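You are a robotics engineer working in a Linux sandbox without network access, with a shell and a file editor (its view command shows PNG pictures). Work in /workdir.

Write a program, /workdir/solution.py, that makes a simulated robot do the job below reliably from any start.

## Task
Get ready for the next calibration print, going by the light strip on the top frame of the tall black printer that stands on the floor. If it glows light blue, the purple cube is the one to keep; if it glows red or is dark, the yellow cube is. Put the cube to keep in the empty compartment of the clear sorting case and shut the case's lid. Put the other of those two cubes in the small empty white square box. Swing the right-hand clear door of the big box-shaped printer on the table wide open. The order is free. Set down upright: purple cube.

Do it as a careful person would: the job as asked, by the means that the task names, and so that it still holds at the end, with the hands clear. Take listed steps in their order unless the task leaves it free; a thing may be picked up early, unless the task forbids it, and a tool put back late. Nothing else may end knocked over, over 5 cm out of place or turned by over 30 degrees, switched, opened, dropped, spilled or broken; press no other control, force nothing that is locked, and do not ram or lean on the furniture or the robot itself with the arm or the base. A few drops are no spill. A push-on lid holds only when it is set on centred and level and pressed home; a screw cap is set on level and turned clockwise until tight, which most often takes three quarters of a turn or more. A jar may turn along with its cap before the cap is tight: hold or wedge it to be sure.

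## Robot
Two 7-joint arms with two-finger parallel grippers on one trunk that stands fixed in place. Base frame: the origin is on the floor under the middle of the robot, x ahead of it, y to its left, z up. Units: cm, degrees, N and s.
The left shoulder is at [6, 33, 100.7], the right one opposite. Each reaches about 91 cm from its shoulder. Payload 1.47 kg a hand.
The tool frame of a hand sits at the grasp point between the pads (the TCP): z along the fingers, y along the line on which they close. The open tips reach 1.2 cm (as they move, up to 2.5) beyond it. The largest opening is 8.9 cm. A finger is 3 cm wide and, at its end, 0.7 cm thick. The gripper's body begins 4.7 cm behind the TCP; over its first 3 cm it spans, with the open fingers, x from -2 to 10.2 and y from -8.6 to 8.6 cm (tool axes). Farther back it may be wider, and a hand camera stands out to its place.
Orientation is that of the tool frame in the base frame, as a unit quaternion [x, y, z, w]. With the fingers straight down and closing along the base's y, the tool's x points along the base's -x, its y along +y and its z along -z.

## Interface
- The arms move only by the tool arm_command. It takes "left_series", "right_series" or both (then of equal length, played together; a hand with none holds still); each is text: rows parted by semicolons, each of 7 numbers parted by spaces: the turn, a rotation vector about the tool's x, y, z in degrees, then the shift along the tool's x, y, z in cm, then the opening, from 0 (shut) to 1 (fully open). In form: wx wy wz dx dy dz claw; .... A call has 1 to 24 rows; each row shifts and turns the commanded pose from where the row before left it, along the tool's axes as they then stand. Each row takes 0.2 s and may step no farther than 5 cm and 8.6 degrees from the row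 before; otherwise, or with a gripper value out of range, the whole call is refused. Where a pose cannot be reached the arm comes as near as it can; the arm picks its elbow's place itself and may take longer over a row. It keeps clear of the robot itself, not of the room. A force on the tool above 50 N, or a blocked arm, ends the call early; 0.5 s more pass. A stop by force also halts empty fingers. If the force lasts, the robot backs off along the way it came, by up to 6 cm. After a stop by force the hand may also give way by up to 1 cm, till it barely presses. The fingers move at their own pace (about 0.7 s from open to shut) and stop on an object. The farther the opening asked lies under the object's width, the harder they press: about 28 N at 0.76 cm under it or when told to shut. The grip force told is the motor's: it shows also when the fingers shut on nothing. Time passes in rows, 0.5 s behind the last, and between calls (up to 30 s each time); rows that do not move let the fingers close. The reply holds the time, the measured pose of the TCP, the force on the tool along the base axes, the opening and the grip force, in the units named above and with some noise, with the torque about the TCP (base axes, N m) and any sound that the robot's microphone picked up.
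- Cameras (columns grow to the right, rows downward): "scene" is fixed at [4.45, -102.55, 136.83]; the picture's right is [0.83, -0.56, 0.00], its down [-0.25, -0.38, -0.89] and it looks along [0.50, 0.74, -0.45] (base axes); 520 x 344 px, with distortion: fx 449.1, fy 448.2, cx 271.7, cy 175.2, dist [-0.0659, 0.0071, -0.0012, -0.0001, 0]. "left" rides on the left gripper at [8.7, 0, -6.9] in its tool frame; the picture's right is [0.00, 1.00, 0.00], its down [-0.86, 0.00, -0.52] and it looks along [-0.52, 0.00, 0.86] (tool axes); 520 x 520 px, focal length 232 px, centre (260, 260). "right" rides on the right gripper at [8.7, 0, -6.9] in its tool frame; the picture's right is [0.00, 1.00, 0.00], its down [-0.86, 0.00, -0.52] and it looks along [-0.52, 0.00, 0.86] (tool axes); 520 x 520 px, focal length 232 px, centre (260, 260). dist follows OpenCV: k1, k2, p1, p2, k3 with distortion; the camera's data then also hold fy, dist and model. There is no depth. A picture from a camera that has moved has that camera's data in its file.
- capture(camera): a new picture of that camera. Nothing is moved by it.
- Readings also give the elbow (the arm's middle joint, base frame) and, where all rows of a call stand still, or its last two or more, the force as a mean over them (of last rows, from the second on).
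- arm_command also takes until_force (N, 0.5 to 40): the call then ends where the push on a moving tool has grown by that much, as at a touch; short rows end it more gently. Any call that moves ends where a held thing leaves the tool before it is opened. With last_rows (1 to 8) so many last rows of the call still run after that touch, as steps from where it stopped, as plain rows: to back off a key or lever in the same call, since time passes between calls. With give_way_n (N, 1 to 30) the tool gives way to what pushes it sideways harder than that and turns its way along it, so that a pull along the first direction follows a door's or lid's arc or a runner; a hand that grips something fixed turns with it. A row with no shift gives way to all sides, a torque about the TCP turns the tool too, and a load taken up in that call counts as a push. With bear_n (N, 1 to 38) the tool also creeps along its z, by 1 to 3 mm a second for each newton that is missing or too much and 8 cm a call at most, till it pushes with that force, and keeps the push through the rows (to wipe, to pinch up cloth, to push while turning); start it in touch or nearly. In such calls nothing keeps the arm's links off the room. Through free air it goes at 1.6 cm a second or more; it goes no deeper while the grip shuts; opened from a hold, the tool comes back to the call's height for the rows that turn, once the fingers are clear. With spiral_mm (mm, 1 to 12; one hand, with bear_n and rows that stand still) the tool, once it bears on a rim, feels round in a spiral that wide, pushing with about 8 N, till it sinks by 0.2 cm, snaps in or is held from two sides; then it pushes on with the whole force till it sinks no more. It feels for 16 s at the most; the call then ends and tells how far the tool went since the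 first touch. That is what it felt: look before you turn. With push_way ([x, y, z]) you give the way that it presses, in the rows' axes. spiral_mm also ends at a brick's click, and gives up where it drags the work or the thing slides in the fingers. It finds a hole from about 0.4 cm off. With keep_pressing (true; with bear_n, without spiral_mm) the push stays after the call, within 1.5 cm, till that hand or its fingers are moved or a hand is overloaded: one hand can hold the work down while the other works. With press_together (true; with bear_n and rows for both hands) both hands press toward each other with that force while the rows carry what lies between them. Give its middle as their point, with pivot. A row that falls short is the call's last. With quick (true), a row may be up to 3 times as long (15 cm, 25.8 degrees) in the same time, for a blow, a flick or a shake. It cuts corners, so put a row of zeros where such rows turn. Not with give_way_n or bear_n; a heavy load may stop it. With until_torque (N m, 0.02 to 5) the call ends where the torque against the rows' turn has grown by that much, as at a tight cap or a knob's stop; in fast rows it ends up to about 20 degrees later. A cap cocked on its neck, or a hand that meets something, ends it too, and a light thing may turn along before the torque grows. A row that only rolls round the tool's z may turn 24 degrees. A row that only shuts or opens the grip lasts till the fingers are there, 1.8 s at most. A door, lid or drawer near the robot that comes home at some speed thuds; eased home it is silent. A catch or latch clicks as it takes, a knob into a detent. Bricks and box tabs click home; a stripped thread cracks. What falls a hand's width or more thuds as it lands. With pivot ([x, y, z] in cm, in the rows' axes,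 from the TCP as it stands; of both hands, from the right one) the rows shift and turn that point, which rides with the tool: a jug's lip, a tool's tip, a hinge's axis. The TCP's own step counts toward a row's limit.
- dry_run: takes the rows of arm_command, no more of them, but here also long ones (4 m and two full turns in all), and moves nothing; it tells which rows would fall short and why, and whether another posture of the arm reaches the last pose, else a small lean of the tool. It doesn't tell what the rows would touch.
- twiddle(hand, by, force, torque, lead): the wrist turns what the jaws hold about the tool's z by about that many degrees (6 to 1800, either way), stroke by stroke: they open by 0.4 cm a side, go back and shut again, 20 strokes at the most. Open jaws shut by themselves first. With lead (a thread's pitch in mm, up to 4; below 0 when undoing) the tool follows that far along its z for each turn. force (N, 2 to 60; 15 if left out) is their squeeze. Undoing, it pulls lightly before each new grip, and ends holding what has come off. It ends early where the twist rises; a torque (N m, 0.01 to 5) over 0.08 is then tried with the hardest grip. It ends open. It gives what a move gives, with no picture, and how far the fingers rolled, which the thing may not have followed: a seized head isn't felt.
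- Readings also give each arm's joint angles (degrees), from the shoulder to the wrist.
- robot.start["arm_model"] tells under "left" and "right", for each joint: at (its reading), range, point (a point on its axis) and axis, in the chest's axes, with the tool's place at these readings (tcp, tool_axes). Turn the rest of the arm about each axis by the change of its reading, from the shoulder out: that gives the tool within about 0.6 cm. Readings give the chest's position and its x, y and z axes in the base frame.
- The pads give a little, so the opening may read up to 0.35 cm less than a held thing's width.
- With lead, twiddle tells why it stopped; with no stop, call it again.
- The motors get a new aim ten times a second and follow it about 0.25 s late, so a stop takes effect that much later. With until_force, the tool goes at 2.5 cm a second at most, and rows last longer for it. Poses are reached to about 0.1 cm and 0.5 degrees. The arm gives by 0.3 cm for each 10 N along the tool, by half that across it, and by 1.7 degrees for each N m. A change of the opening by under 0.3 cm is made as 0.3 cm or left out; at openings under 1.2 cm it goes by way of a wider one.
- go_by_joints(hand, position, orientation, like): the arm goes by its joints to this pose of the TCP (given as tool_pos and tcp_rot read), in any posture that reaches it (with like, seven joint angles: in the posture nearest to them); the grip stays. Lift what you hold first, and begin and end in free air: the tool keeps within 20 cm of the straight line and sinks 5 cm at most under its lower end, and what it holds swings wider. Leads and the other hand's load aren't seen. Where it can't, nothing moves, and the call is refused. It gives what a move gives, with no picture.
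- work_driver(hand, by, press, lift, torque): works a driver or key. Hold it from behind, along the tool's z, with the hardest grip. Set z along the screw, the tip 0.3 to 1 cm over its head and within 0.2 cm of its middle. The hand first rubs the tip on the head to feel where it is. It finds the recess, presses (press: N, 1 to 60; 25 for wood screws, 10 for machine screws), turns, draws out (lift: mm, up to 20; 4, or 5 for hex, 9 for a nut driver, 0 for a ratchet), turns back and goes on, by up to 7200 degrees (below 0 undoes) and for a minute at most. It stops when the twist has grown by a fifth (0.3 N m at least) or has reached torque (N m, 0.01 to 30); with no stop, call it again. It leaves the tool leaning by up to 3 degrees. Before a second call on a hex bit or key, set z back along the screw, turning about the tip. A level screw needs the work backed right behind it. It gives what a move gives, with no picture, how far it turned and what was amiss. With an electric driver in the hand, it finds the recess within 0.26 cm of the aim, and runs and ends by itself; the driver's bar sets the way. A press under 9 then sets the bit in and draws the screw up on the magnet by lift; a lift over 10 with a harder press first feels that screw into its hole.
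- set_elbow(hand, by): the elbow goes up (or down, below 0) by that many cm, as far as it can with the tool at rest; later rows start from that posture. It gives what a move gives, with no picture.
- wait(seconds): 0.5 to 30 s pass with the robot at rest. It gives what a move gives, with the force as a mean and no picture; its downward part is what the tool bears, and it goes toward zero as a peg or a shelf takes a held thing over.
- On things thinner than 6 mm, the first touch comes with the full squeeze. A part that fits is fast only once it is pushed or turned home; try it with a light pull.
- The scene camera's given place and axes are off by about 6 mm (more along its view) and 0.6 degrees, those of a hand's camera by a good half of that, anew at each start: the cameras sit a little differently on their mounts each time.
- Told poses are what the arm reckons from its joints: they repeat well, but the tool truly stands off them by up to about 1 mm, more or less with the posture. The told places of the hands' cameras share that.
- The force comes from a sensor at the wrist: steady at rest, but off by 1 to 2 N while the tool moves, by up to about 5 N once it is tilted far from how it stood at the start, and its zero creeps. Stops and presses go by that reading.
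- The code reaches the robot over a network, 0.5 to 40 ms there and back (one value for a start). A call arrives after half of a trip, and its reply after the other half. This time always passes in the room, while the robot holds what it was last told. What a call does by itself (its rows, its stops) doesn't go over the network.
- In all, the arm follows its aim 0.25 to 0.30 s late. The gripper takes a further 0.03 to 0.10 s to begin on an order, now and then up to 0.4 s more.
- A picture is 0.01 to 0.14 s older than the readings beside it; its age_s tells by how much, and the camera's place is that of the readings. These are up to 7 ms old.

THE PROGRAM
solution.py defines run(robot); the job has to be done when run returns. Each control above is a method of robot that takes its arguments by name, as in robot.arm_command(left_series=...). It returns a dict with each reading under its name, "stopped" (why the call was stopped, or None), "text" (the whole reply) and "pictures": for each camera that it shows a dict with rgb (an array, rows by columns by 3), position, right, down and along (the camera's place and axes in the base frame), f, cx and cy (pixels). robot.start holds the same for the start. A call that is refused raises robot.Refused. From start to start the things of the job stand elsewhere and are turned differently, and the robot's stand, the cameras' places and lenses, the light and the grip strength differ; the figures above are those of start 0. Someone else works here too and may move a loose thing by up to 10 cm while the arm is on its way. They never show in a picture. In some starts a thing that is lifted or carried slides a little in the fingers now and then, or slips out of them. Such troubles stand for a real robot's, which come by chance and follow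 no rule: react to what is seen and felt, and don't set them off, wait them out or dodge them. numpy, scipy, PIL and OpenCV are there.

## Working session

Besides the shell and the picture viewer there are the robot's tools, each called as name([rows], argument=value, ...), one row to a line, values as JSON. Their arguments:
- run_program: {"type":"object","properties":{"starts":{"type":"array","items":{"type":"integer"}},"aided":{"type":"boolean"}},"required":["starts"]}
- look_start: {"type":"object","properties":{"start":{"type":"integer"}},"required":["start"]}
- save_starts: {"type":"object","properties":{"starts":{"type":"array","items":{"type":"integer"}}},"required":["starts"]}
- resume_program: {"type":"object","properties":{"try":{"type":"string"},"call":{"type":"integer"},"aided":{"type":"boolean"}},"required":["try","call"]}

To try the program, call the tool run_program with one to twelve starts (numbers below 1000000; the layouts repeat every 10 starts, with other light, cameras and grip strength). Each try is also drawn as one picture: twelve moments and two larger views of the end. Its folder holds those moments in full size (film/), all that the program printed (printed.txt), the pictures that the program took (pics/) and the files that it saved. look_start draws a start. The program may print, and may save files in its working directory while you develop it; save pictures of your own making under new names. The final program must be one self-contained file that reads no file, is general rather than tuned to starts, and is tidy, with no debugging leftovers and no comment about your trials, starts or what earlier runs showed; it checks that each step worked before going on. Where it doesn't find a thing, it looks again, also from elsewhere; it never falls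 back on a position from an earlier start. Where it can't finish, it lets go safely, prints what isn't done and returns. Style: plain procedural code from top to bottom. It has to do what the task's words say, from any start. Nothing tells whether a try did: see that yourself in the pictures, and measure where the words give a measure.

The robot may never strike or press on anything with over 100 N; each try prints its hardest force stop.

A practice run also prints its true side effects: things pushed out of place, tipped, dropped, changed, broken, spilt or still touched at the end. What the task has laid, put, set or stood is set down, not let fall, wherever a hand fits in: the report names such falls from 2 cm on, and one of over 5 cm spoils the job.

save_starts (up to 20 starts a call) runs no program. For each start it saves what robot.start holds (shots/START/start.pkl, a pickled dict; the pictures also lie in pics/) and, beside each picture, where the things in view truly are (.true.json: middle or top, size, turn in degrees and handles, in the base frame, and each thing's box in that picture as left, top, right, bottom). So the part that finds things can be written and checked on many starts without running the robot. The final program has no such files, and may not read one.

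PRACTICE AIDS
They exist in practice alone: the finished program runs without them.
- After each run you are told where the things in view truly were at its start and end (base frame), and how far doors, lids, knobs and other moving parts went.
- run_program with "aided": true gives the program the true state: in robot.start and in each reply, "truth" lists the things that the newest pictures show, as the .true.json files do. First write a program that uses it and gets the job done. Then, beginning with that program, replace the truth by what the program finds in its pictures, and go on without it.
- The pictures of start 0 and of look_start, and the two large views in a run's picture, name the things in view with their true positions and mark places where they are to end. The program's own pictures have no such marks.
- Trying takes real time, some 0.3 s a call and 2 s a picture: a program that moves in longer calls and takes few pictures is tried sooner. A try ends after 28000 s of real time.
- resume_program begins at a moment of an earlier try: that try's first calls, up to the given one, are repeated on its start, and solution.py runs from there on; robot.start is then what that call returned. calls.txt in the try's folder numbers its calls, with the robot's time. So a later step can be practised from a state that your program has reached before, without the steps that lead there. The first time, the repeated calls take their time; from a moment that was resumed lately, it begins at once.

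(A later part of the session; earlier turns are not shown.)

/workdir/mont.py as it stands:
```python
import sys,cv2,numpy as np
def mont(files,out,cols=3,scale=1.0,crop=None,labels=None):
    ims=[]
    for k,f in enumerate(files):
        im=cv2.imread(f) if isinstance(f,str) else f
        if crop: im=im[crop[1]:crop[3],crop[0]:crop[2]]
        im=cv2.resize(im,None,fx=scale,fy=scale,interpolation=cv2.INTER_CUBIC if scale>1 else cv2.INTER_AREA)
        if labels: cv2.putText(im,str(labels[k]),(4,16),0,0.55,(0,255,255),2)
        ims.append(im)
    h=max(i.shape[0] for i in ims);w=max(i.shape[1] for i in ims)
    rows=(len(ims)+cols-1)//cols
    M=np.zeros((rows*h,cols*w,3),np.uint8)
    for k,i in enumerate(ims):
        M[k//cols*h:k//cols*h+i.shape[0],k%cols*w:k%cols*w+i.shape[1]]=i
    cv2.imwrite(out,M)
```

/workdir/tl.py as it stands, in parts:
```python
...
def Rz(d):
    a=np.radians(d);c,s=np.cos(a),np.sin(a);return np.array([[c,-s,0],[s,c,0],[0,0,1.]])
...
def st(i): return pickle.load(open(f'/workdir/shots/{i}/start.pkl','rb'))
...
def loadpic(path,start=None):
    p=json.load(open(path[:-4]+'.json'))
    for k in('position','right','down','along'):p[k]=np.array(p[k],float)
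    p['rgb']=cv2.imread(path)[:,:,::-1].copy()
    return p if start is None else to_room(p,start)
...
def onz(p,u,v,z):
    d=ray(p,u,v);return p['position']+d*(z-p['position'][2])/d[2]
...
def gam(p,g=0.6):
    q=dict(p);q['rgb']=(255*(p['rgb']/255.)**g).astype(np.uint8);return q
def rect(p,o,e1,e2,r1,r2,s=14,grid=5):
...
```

```bash
cd /workdir; cut -c1-170 runs/004_start0/printed.txt | head -60; ls runs/004_start0/pics; python3 -c "
from tl import *
f=sorted(glob.glob('runs/004_start0/pics/*.png'))[3:]
mont(f,'v/a.png',4,0.95,labels=[os.path.basename(x) for x in f])
"
```

```text
{'room': (np.float64(0.0), np.float64(0.0), 0), 'door': 0.0, 'lid': 100.0, 'hinge': array([ 53.5, -16.9,   0. ]), 'purple': (63.4, -29.2, -94.0), 'yellow': (67.0, -32.4, 
strip 7.179000000001601e-05
  t=1.9 go_ r p [13.12, -23.01, 126.18] q [  75  -47   -6  100   -3  129 -102] F [-0.1, -0.4, 0.4] o 8.89 g 0.0 err 0.5 gap 6.4  
  t=3.4 go_ r p [0.02, -25.73, 123.91] q [ 85 -52   7 105   9 134 -64] F [-0.3, -0.2, -0.1] o 8.89 g 0.1 err 0.7 gap 7.9  
  t=4.9 go_ r p [-8.62, -34.55, 119.67] q [ 95 -58  21 110  22 139 -26] F [-0.2, -0.5, 0.2] o 8.89 g 0.1 err 0.7 gap 8.5  
  t=6.4 go_ r p [-10.84, -45.79, 114.03] q [106 -63  34 116  34 145  11] F [-0.1, -0.6, 0.1] o 8.89 g 0.1 err 0.7 gap 7.3  
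  t=7.9 go_ r p [-7.26, -55.7, 107.65] q [116 -69  48 121  47 150  50] F [-0.5, -0.6, 0.6] o 8.89 g 0.1 err 0.4 gap 5.0  
  t=9.4 go_ r p [0.2, -62.1, 101.23] q [127 -73  61 126  59 154  88] F [0.0, -0.3, -0.2] o 8.89 g 0.0 err 0.2 gap 4.4  
delta 0.479502975
  t=10.8 go_ r p [5.85, -67.94, 110.57] q [137 -69  50 108  68 155 107] F [-0.3, -0.2, -0.3] o 8.89 g 0.0 err 0.3 gap 4.8  
  t=12.7 go_ r p [14.87, -69.35, 119.99] q [147 -64  39  90  76 156 125] F [-0.1, -0.3, 0.1] o 8.89 g 0.2 err 0.3 gap 5.6  
  t=14.0 go_ r p [25.06, -65.87, 127.7] q [157 -59  28  72  85 156 145] F [0.0, -0.3, -0.1] o 8.89 g 0.1 err 0.2 gap 4.3  
table 0.815801896
  t=17.3 go_ r p [13.88, -61.74, 135.09] q [150 -57   9  70  70 149 104] F [0.2, -0.7, 0.4] o 8.89 g 0.0 err 0.2 gap 5.8  
  t=18.8 go_ r p [7.68, -50.25, 141.64] q [142 -56 -11  68  56 143  62] F [0.3, 0.2, 0.3] o 8.89 g 0.1 err 1.5 gap 5.4  
  t=20.5 go_ r p [10.64, -35.63, 144.57] q [135 -54 -30  65  41 136  22] F [0.5, 0.2, 0.1] o 8.89 g 0.1 err 1.3 gap 7.2  
  t=22.1 go_ r p [22.81, -24.67, 141.61] q [129 -53 -48  64  25 128 -18] F [0.0, 0.6, -0.8] o 8.89 g 0.1 err 0.5 gap 9.0  
  t=23.6 go_ r p [39.63, -23.94, 132.75] q [122 -53 -66  62   9 120 -58] F [-0.3, 0.3, -0.8] o 8.89 g 0.1 err 0.5 gap 3.4  
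  t=24.9 go_ r p [49.79, -28.17, 124.56] q [120 -54 -76  62  -2 114 -79] F [-0.5, 0.7, -0.7] o 8.89 g 0.1 err 0.9 gap 4.3  
  t=26.5 go_ r p [61.44, -32.43, 109.81] q [ 124  -54  -91   66  -23   99 -113] F [-0.2, 0.0, -0.3] o 8.89 g 0.0 err 1.4 gap 6.7  
  t=27.9 go_ r p [68.82, -41.69, 97.97] q [ 129  -54 -106   70  -44   85 -146] F [-0.1, -0.6, 0.0] o 8.89 g 0.0 err 2.2 gap 6.9  
case 1.836916178
  t=30.2 go_ r p [68.84, -49.78, 85.24] q [ 134  -54 -130   71  -36   72 -150] F [0.0, 0.0, 0.0] o 8.89 g 0.0 err 4.8 gap 3.5  
case2 2.148646617
  t=32.6 go_ r p [68.65, -48.73, 84.92] q [ 135  -52 -131   76  -41   70 -124] F [0.0, -0.3, 0.3] o 8.89 g 0.0 err 2.3 gap 4.2  
  t=33.9 go_ r p [68.38, -47.92, 84.82] q [ 137  -49 -133   80  -45   68  -99] F [0.2, 0.1, 0.3] o 8.89 g 0.0 err 3.9 gap 3.5  
case3 2.538125337
  t=35.5 go_ r p [68.42, -50.52, 87.02] q [ 132  -41 -131   95  -67   58 -109] F [0.3, -0.5, 0.3] o 8.89 g 0.0 err 0.2 gap 4.3  
  t=36.7 go_ r p [67.54, -48.69, 88.38] q [ 127  -34 -128  110  -91   48 -119] F [0.2, -0.2, 0.1] o 8.89 g 0.1 err 1.3 gap 6.6  
  t=37.9 go_ r p [63.5, -43.74, 86.8] q [ 120  -27 -124  126 -113   39 -131] F [0.2, -0.8, 0.5] o 8.89 g 0.0 err 3.5 gap 6.6  
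cubes 2.943859012
  t=39.6 go_ r p [61.84, -42.77, 81.87] q [ 116  -38 -120  120  -84   41 -122] F [0.2, -0.6, 0.2] o 8.89 g 0.1 err 2.5 gap 5.7  
  t=40.9 go_ r p [61.23, -39.34, 79.11] q [ 115  -47 -119  115  -54   40 -114] F [0.0, -0.5, 0.1] o 8.89 g 0.0 err 2.8 gap 4.5  
  t=42.3 go_ r p [62.62, -35.64, 79.33] q [ 114  -56 -119  110  -22   39 -107] F [-0.6, -0.1, -0.5] o 8.89 g 0.1 err 2.3 gap 4.3  
box 3.35473949
  t=44.0 go_ r p [72.4, -30.96, 82.92] q [ 126  -57 -122  105    2   16  -93] F [-0.7, 0.4, -1.0] o 8.89 g 0.1 err 3.9 gap 4.9  
  t=45.3 go_ r p [77.66, -31.41, 82.62] q [ 139  -57 -128  102   30   -7  -84] F [-0.9, 0.1, -0.3] o 8.89 g 0.0 err 3.0 gap 3.2  
  t=46.2 go_ r p [77.97, -32.17, 81.98] q [ 143  -56 -130  101   35  -13  -78] F [-0.4, -0.3, 0.2] o 8.89 g 0.0 err 5.6 gap 3.0  
  t=47.3 go_ r p [76.93, -33.44, 80.04] q [ 149  -57 -132   98   55  -24  -78] F [-0.4, -0.8, -0.5] o 8.89 g 0.1 err 0.7 gap 3.7  
handle 3.88227265
  t=48.6 go_ l p [36.63, -0.13, 115.79] q [  50  -10    5  100  -14   83 -131] F [0.2, -0.2, 0.0] o 8.89 g 0.0 err 2.9 gap 6.6  
  t=49.7 go_ l p [39.91, 3.95, 115.51] q [  43  -20    9  115  -26   70 -139] F [0.2, -0.2, -0.2] o 8.89 g 0.1 err 0.2 gap 6.8  
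  t=50.7 go_ l p [41.13, 7.02, 114.89] q [  39  -30   11  130  -40   56 -146] F [-0.1, -0.1, 0.0] o 8.89 g 0.0 err 0.4 gap 6.9  
  t=51.8 go_ l p [40.4, 8.83, 112.49] q [  35  -39   14  145  -54   43 -153] F [0.6, 0.0, 0.0] o 8.89 g 0.1 err 0.6 gap 6.9  
handle2 4.169359731
  t=53.3 go_ l p [44.99, 8.64, 118.34] q [  35  -38   -1  143  -80   20 -153] F [0.3, -0.1, -0.1] o 8.89 g 0.0 err 0.9 gap 5.8  
  t=54.5 go_ l p [45.23, 10.8, 117.94] q [  37  -38  -17  142 -108   -2 -152] F [0.0, -0.5, 0.1] o 8.89 g 0.2 err 0.6 gap 5.0  
  t=55.8 go_ l p [41.88, 16.61, 111.25] q [  38  -37  -33  141 -133  -24 -152] F [-0.1, -0.5, 0.0] o 8.89 g 0.1 err 1.3 gap 4.5  
front 4.412655894
  t=57.5 go_ l p [39.64, 17.7, 116.58] q [  34  -41  -30  136 -136  -32 -113] F [0.4, -0.1, -0.1] o 8.89 g 0.0 err 0.6 gap 6.7  
  t=59.0 go_ l p [36.64, 19.22, 121.22] q [  30  -45  -27  133 -137  -40  -75] F [0.4, 0.1, -0.5] o 8.89 g 0.1 err 1.3 gap 7.9  
  t=60.7 go_ l p [32.94, 20.95, 125.12] q [  26  -50  -25  128 -139  -48  -37] F [0.4, -0.4, 0.0] o 8.89 g 0.1 err 2.5 gap 9.2  
  t=62.2 go_ l p [28.69, 22.76, 128.03] q [  22  -54  -23  124 -142  -56    3] F [0.4, -0.3, -0.4] o 8.89 g 0.1 err 2.4 gap 8.2  
  t=63.7 go_ l p [23.99, 24.58, 130.23] q [  20  -58  -20  119 -146  -63   43] F [0.3, -0.2, 0.0] o 8.89 g 0.1 err 1.1 gap 6.7  
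mast 4.635808168
  t=65.4 go_ l p [19.54, 22.96, 132.66] q [  25  -61  -21  118 -141  -67    3] F [0.2, -0.2, -0.3] o 8.89 g 0.1 err 2.3 gap 7.8  
  t=66.9 go_ l p [14.81, 22.64, 134.82] q [  34  -64  -22  116 -139  -69  -34] F [0.7, 0.2, -0.3] o 8.89 g 0.1 err 1.5 gap 8.7  
  t=68.4 go_ l p [10.11, 23.64, 136.62] q [  42  -68  -22  114 -137  -71  -70] F [0.8, -0.5, -0.4] o 8.89 g 0.0 err 1.1 gap 8.1  
  t=69.9 go_ l p [5.82, 25.83, 138.03] q [  51  -72  -22  113 -135  -73 -108] F [0.5, -0.7, -0.2] o 8.89 g 0.1 err 0.5 gap 6.7  
  t=71.3 go_ l p [2.2, 29.18, 139.06] q [  59  -75  -22  111 -133  -76 -144] F [0.4, -0.5, -0.4] o 8.89 g 0.1 err 0.4 gap 6.6  
000_left.json
000_left.png
000_right.json
000_right.png
000_scene.json
000_scene.png
008_right.json
008_right.png
013_right.json
013_right.png
024_right.json
024_right.png
027_right.json
027_right.png
030_right.json
030_right.png
035_right.json
035_right.png
040_right.json
040_right.png
046_right.json
046_right.png
052_left.json
052_left.png
056_left.json
056_left.png
064_left.json
064_left.png
071_left.json
071_left.png
```

View /workdir/v/a.png

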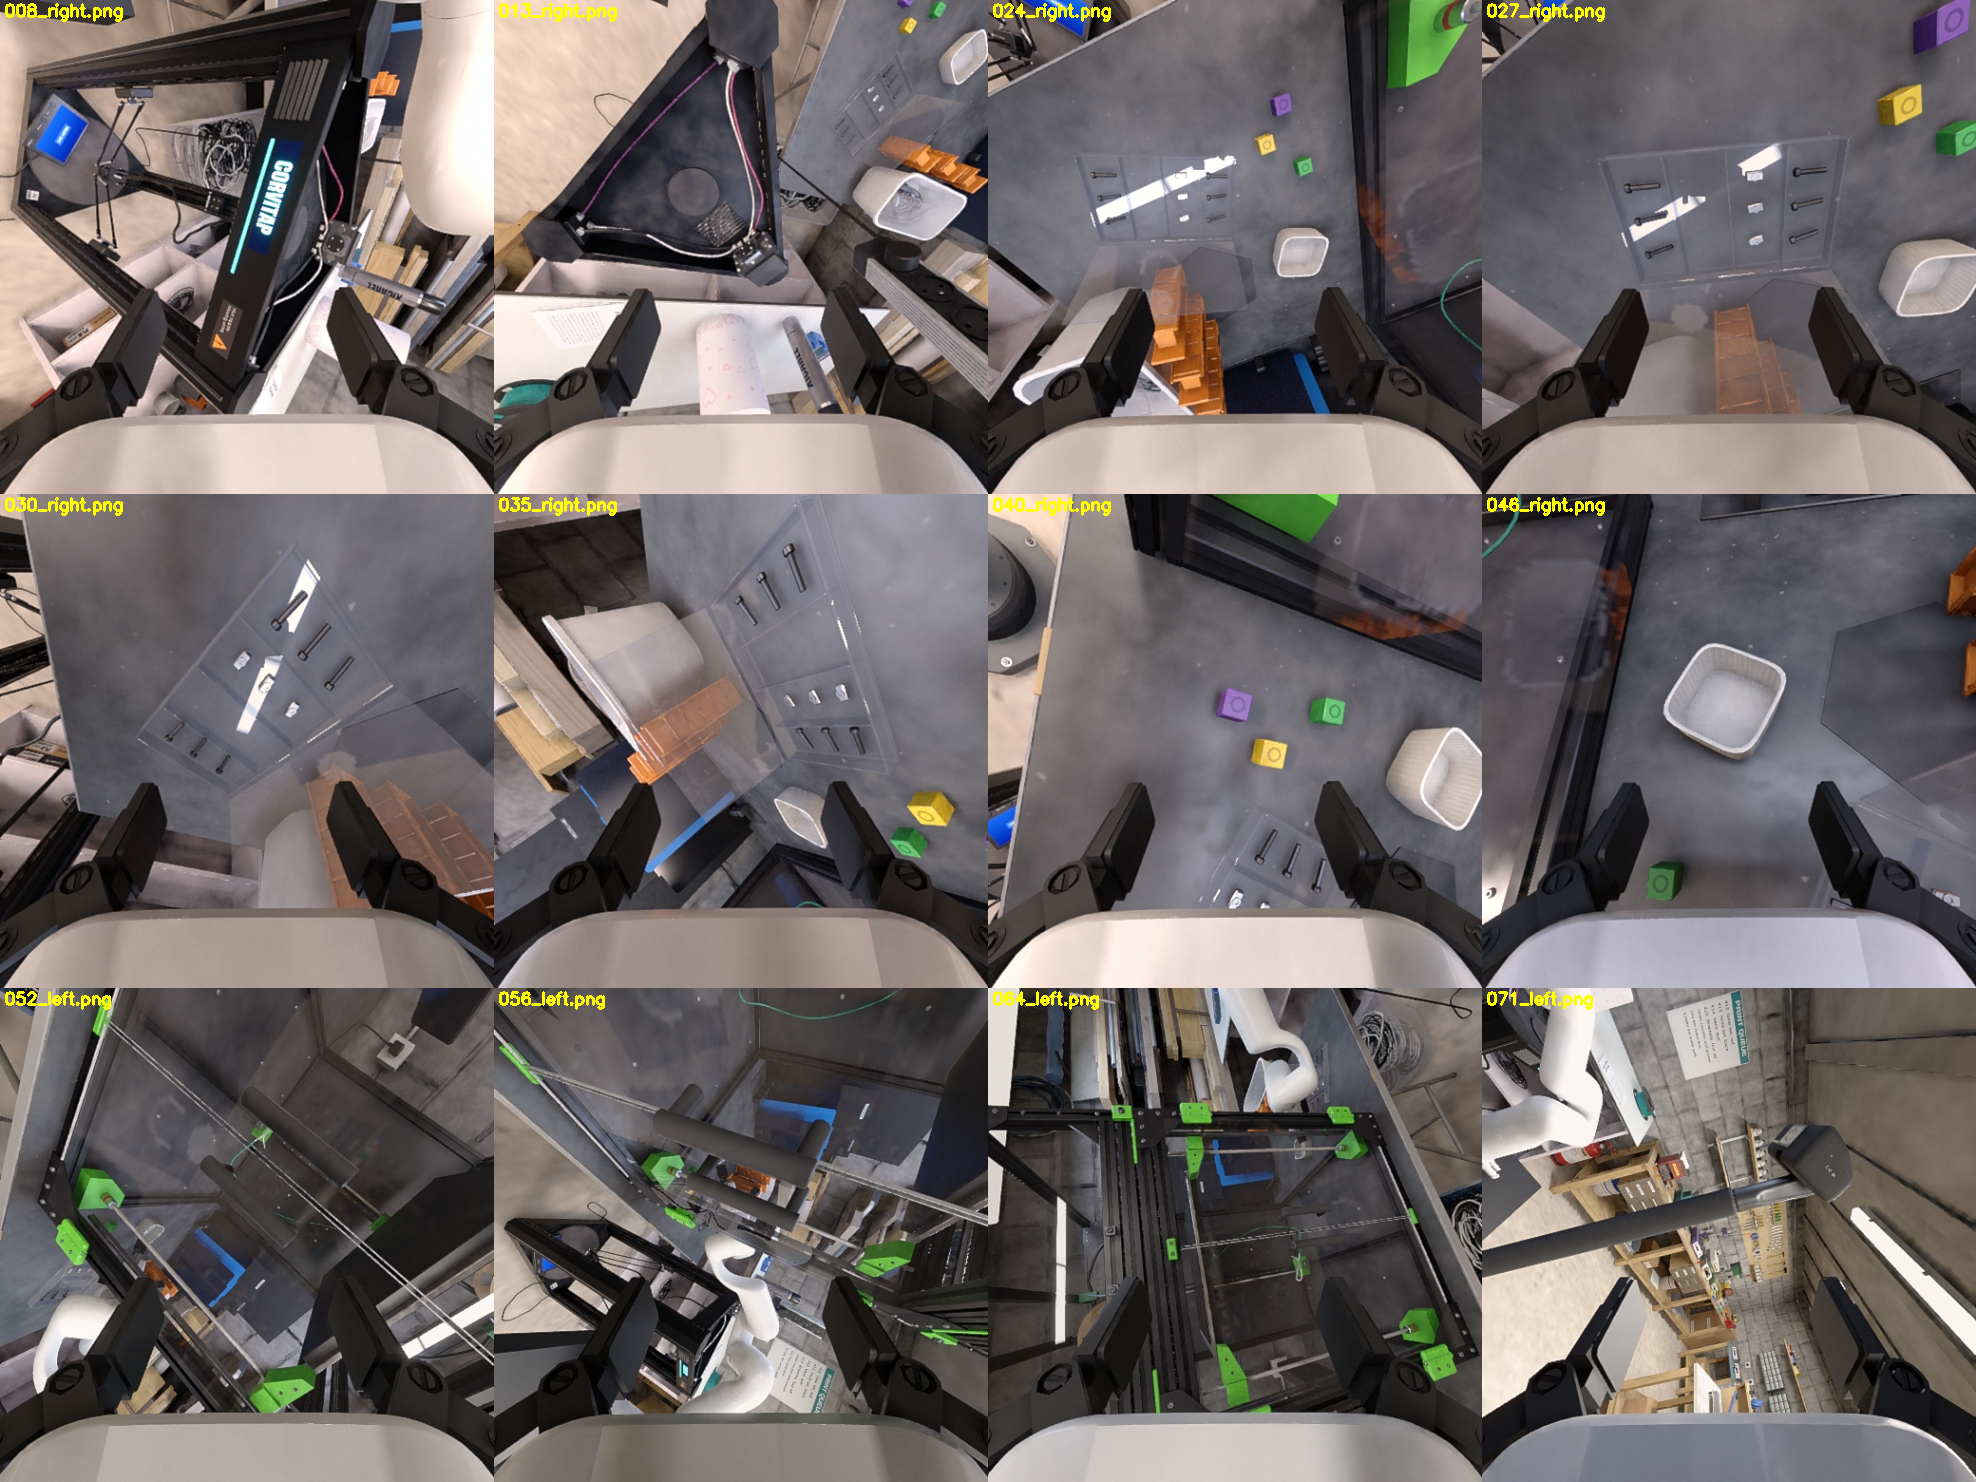

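```bash
cd /workdir; cat > t4.py <<'E'
from tl import *
d='runs/004_start0/pics/'
def boost(im,lo=60,hi=150): return np.clip((im.astype(float)-lo)*255/(hi-lo),0,255).astype(np.uint8)
R=Rz(156);ims=[]
for k,z in(('027',72.3),('027',74.4),('030',74.4),('035',74.4)):
    p=loadpic(d+k+'_right.png',0);p['rgb']=boost(p['rgb'])
    ims.append(rect(p,[74.3,-51.1,z],R[:,0],R[:,1],(-2,16),(-12,12),36,1))
mont(ims[:2],'v/a.png',2);mont(ims[2:],'v/b.png',2)
E
python3 t4.py
```

```text
(no output)
```

View /workdir/v/a.png

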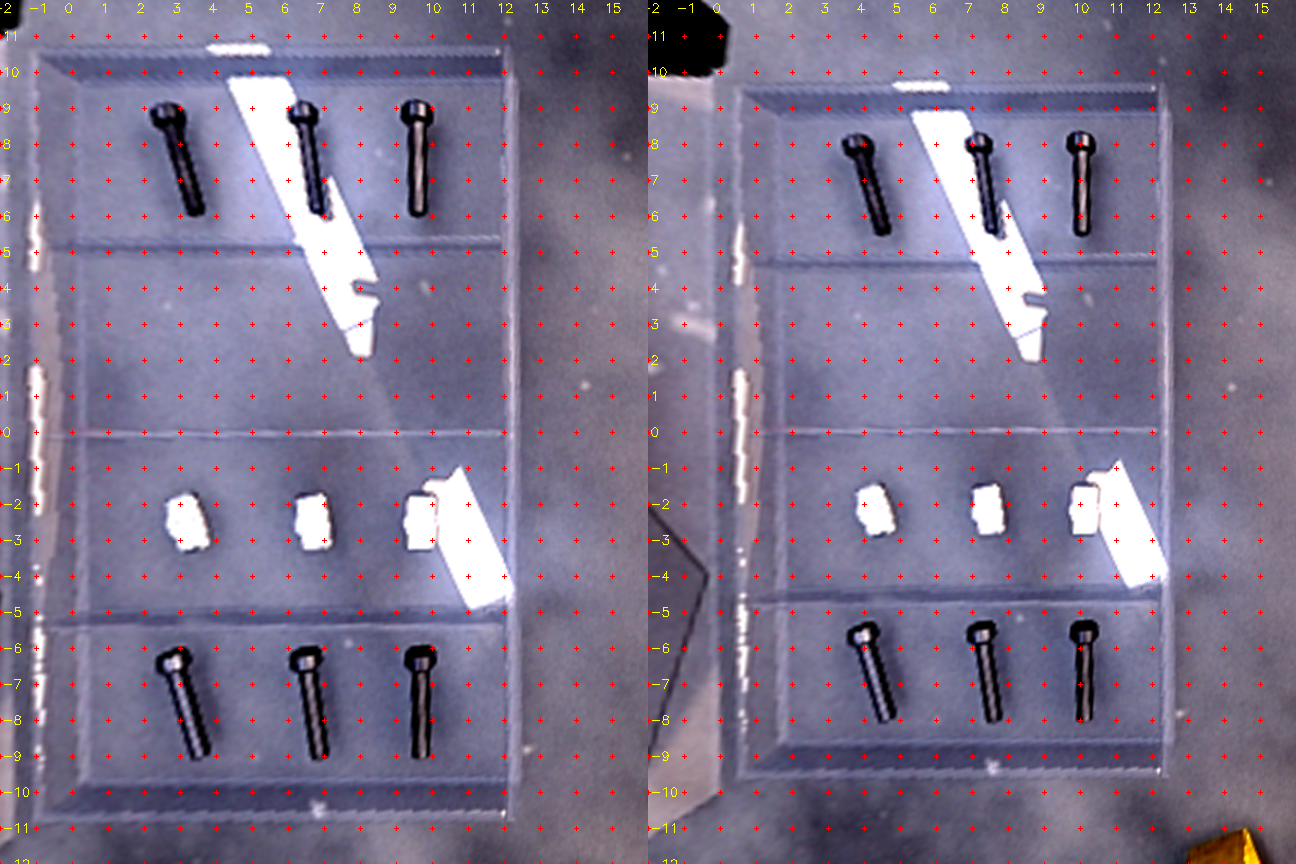

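View /workdir/v/b.png

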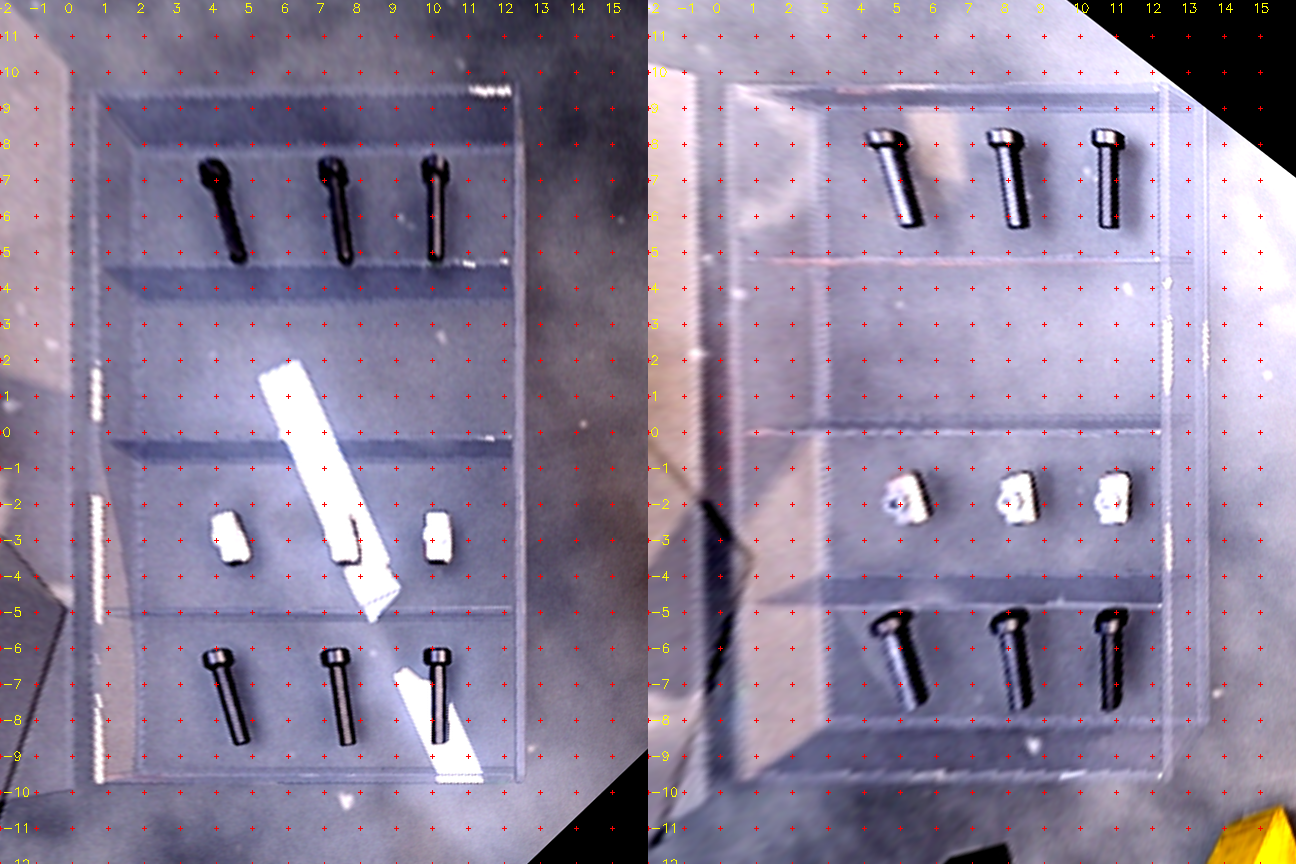

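```bash
cd /workdir; cat > t4.py <<'E'
from tl import *
d='runs/004_start0/pics/'
p=gam(loadpic(d+'064_left.png',0),0.55)
a=rect(p,[53.8,0,0],[0,-1,0],[0,0,1],(-50,24),(68,155),13,5)
p=gam(loadpic(d+'008_right.png',0),0.6)
A=np.array([17.71,-58,0]);B=np.array([9.1,-71.92,0]);e=(A-B)/np.linalg.norm(A-B);print(e,np.degrees(np.arctan2(e[1],e[0])))
b=rect(p,(A+B)/2,-e,[0,0,1],(-20,20),(85,100),22,1)
p=gam(loadpic(d+'013_right.png',0),0.6)
c=rect(p,[0,0,97.3],[1,0,0],[0,1,0],(-10,70),(-110,-42),11,5)
M=np.zeros((a.shape[0],a.shape[1]+900,3),np.uint8);M[:,:a.shape[1]]=a;M[:b.shape[0],a.shape[1]:a.shape[1]+b.shape[1]]=b;M[350:350+c.shape[0],a.shape[1]:a.shape[1]+c.shape[1]]=c
cv2.imwrite('v/a.png',M)
a=rect(loadpic(d+'046_right.png',0),[86.3,-32.1,75.5],Rz(-116)[:,0],Rz(-116)[:,1],(-7,7),(-7,7),36,1)
b=rect(gam(loadpic(d+'056_left.png',0),0.5),[0,10,0],[1,0,0],[0,0,1],(46,60),(97,114),30,1)
c=rect(gam(loadpic(d+'071_left.png'),0.6),[-10,0,0],[0.8,-.6,0],[0,0,1],(-20,20),(130,185),9,5)
e=rect(loadpic(d+'040_right.png',0),[66,-30,74],[1,0,0],[0,1,0],(-6,9),(-6,6),36,1)
mont([a,b,c,e],'v/b.png',4)
s=st(12)['pictures']['scene'];print('mast',onz(s,53,257,74),'plate',onz(s,212,208,74),onz(s,152,193,74),onz(s,0,276,74),onz(s,42,335,74))
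s=st(13)['pictures']['scene'];print('mast',onz(s,41,227,74),'plate',onz(s,12,313,74))
s=st(1)['pictures']['left'];print(onz(s,260,75,74),onz(s,516,70,74))
E
python3 t4.py
```

```text
[0.52603908 0.8504604  0.        ] 58.26177994371541
mast [-10.46552269  -0.54241834  74.        ] plate [11.94414739 46.39808729 74.        ] [-13.55221226  43.26769645  74.        ] [-15.46354714 -14.15118742  74.        ] [ 14.00303274 -20.82154856  74.        ]
mast [-24.35702355   7.2065183   74.        ] plate [-27.03652186 -39.76194785  74.        ]
[16.60117433  0.66137623 74.        ] [15.96122685 46.1241726  74.        ]
```

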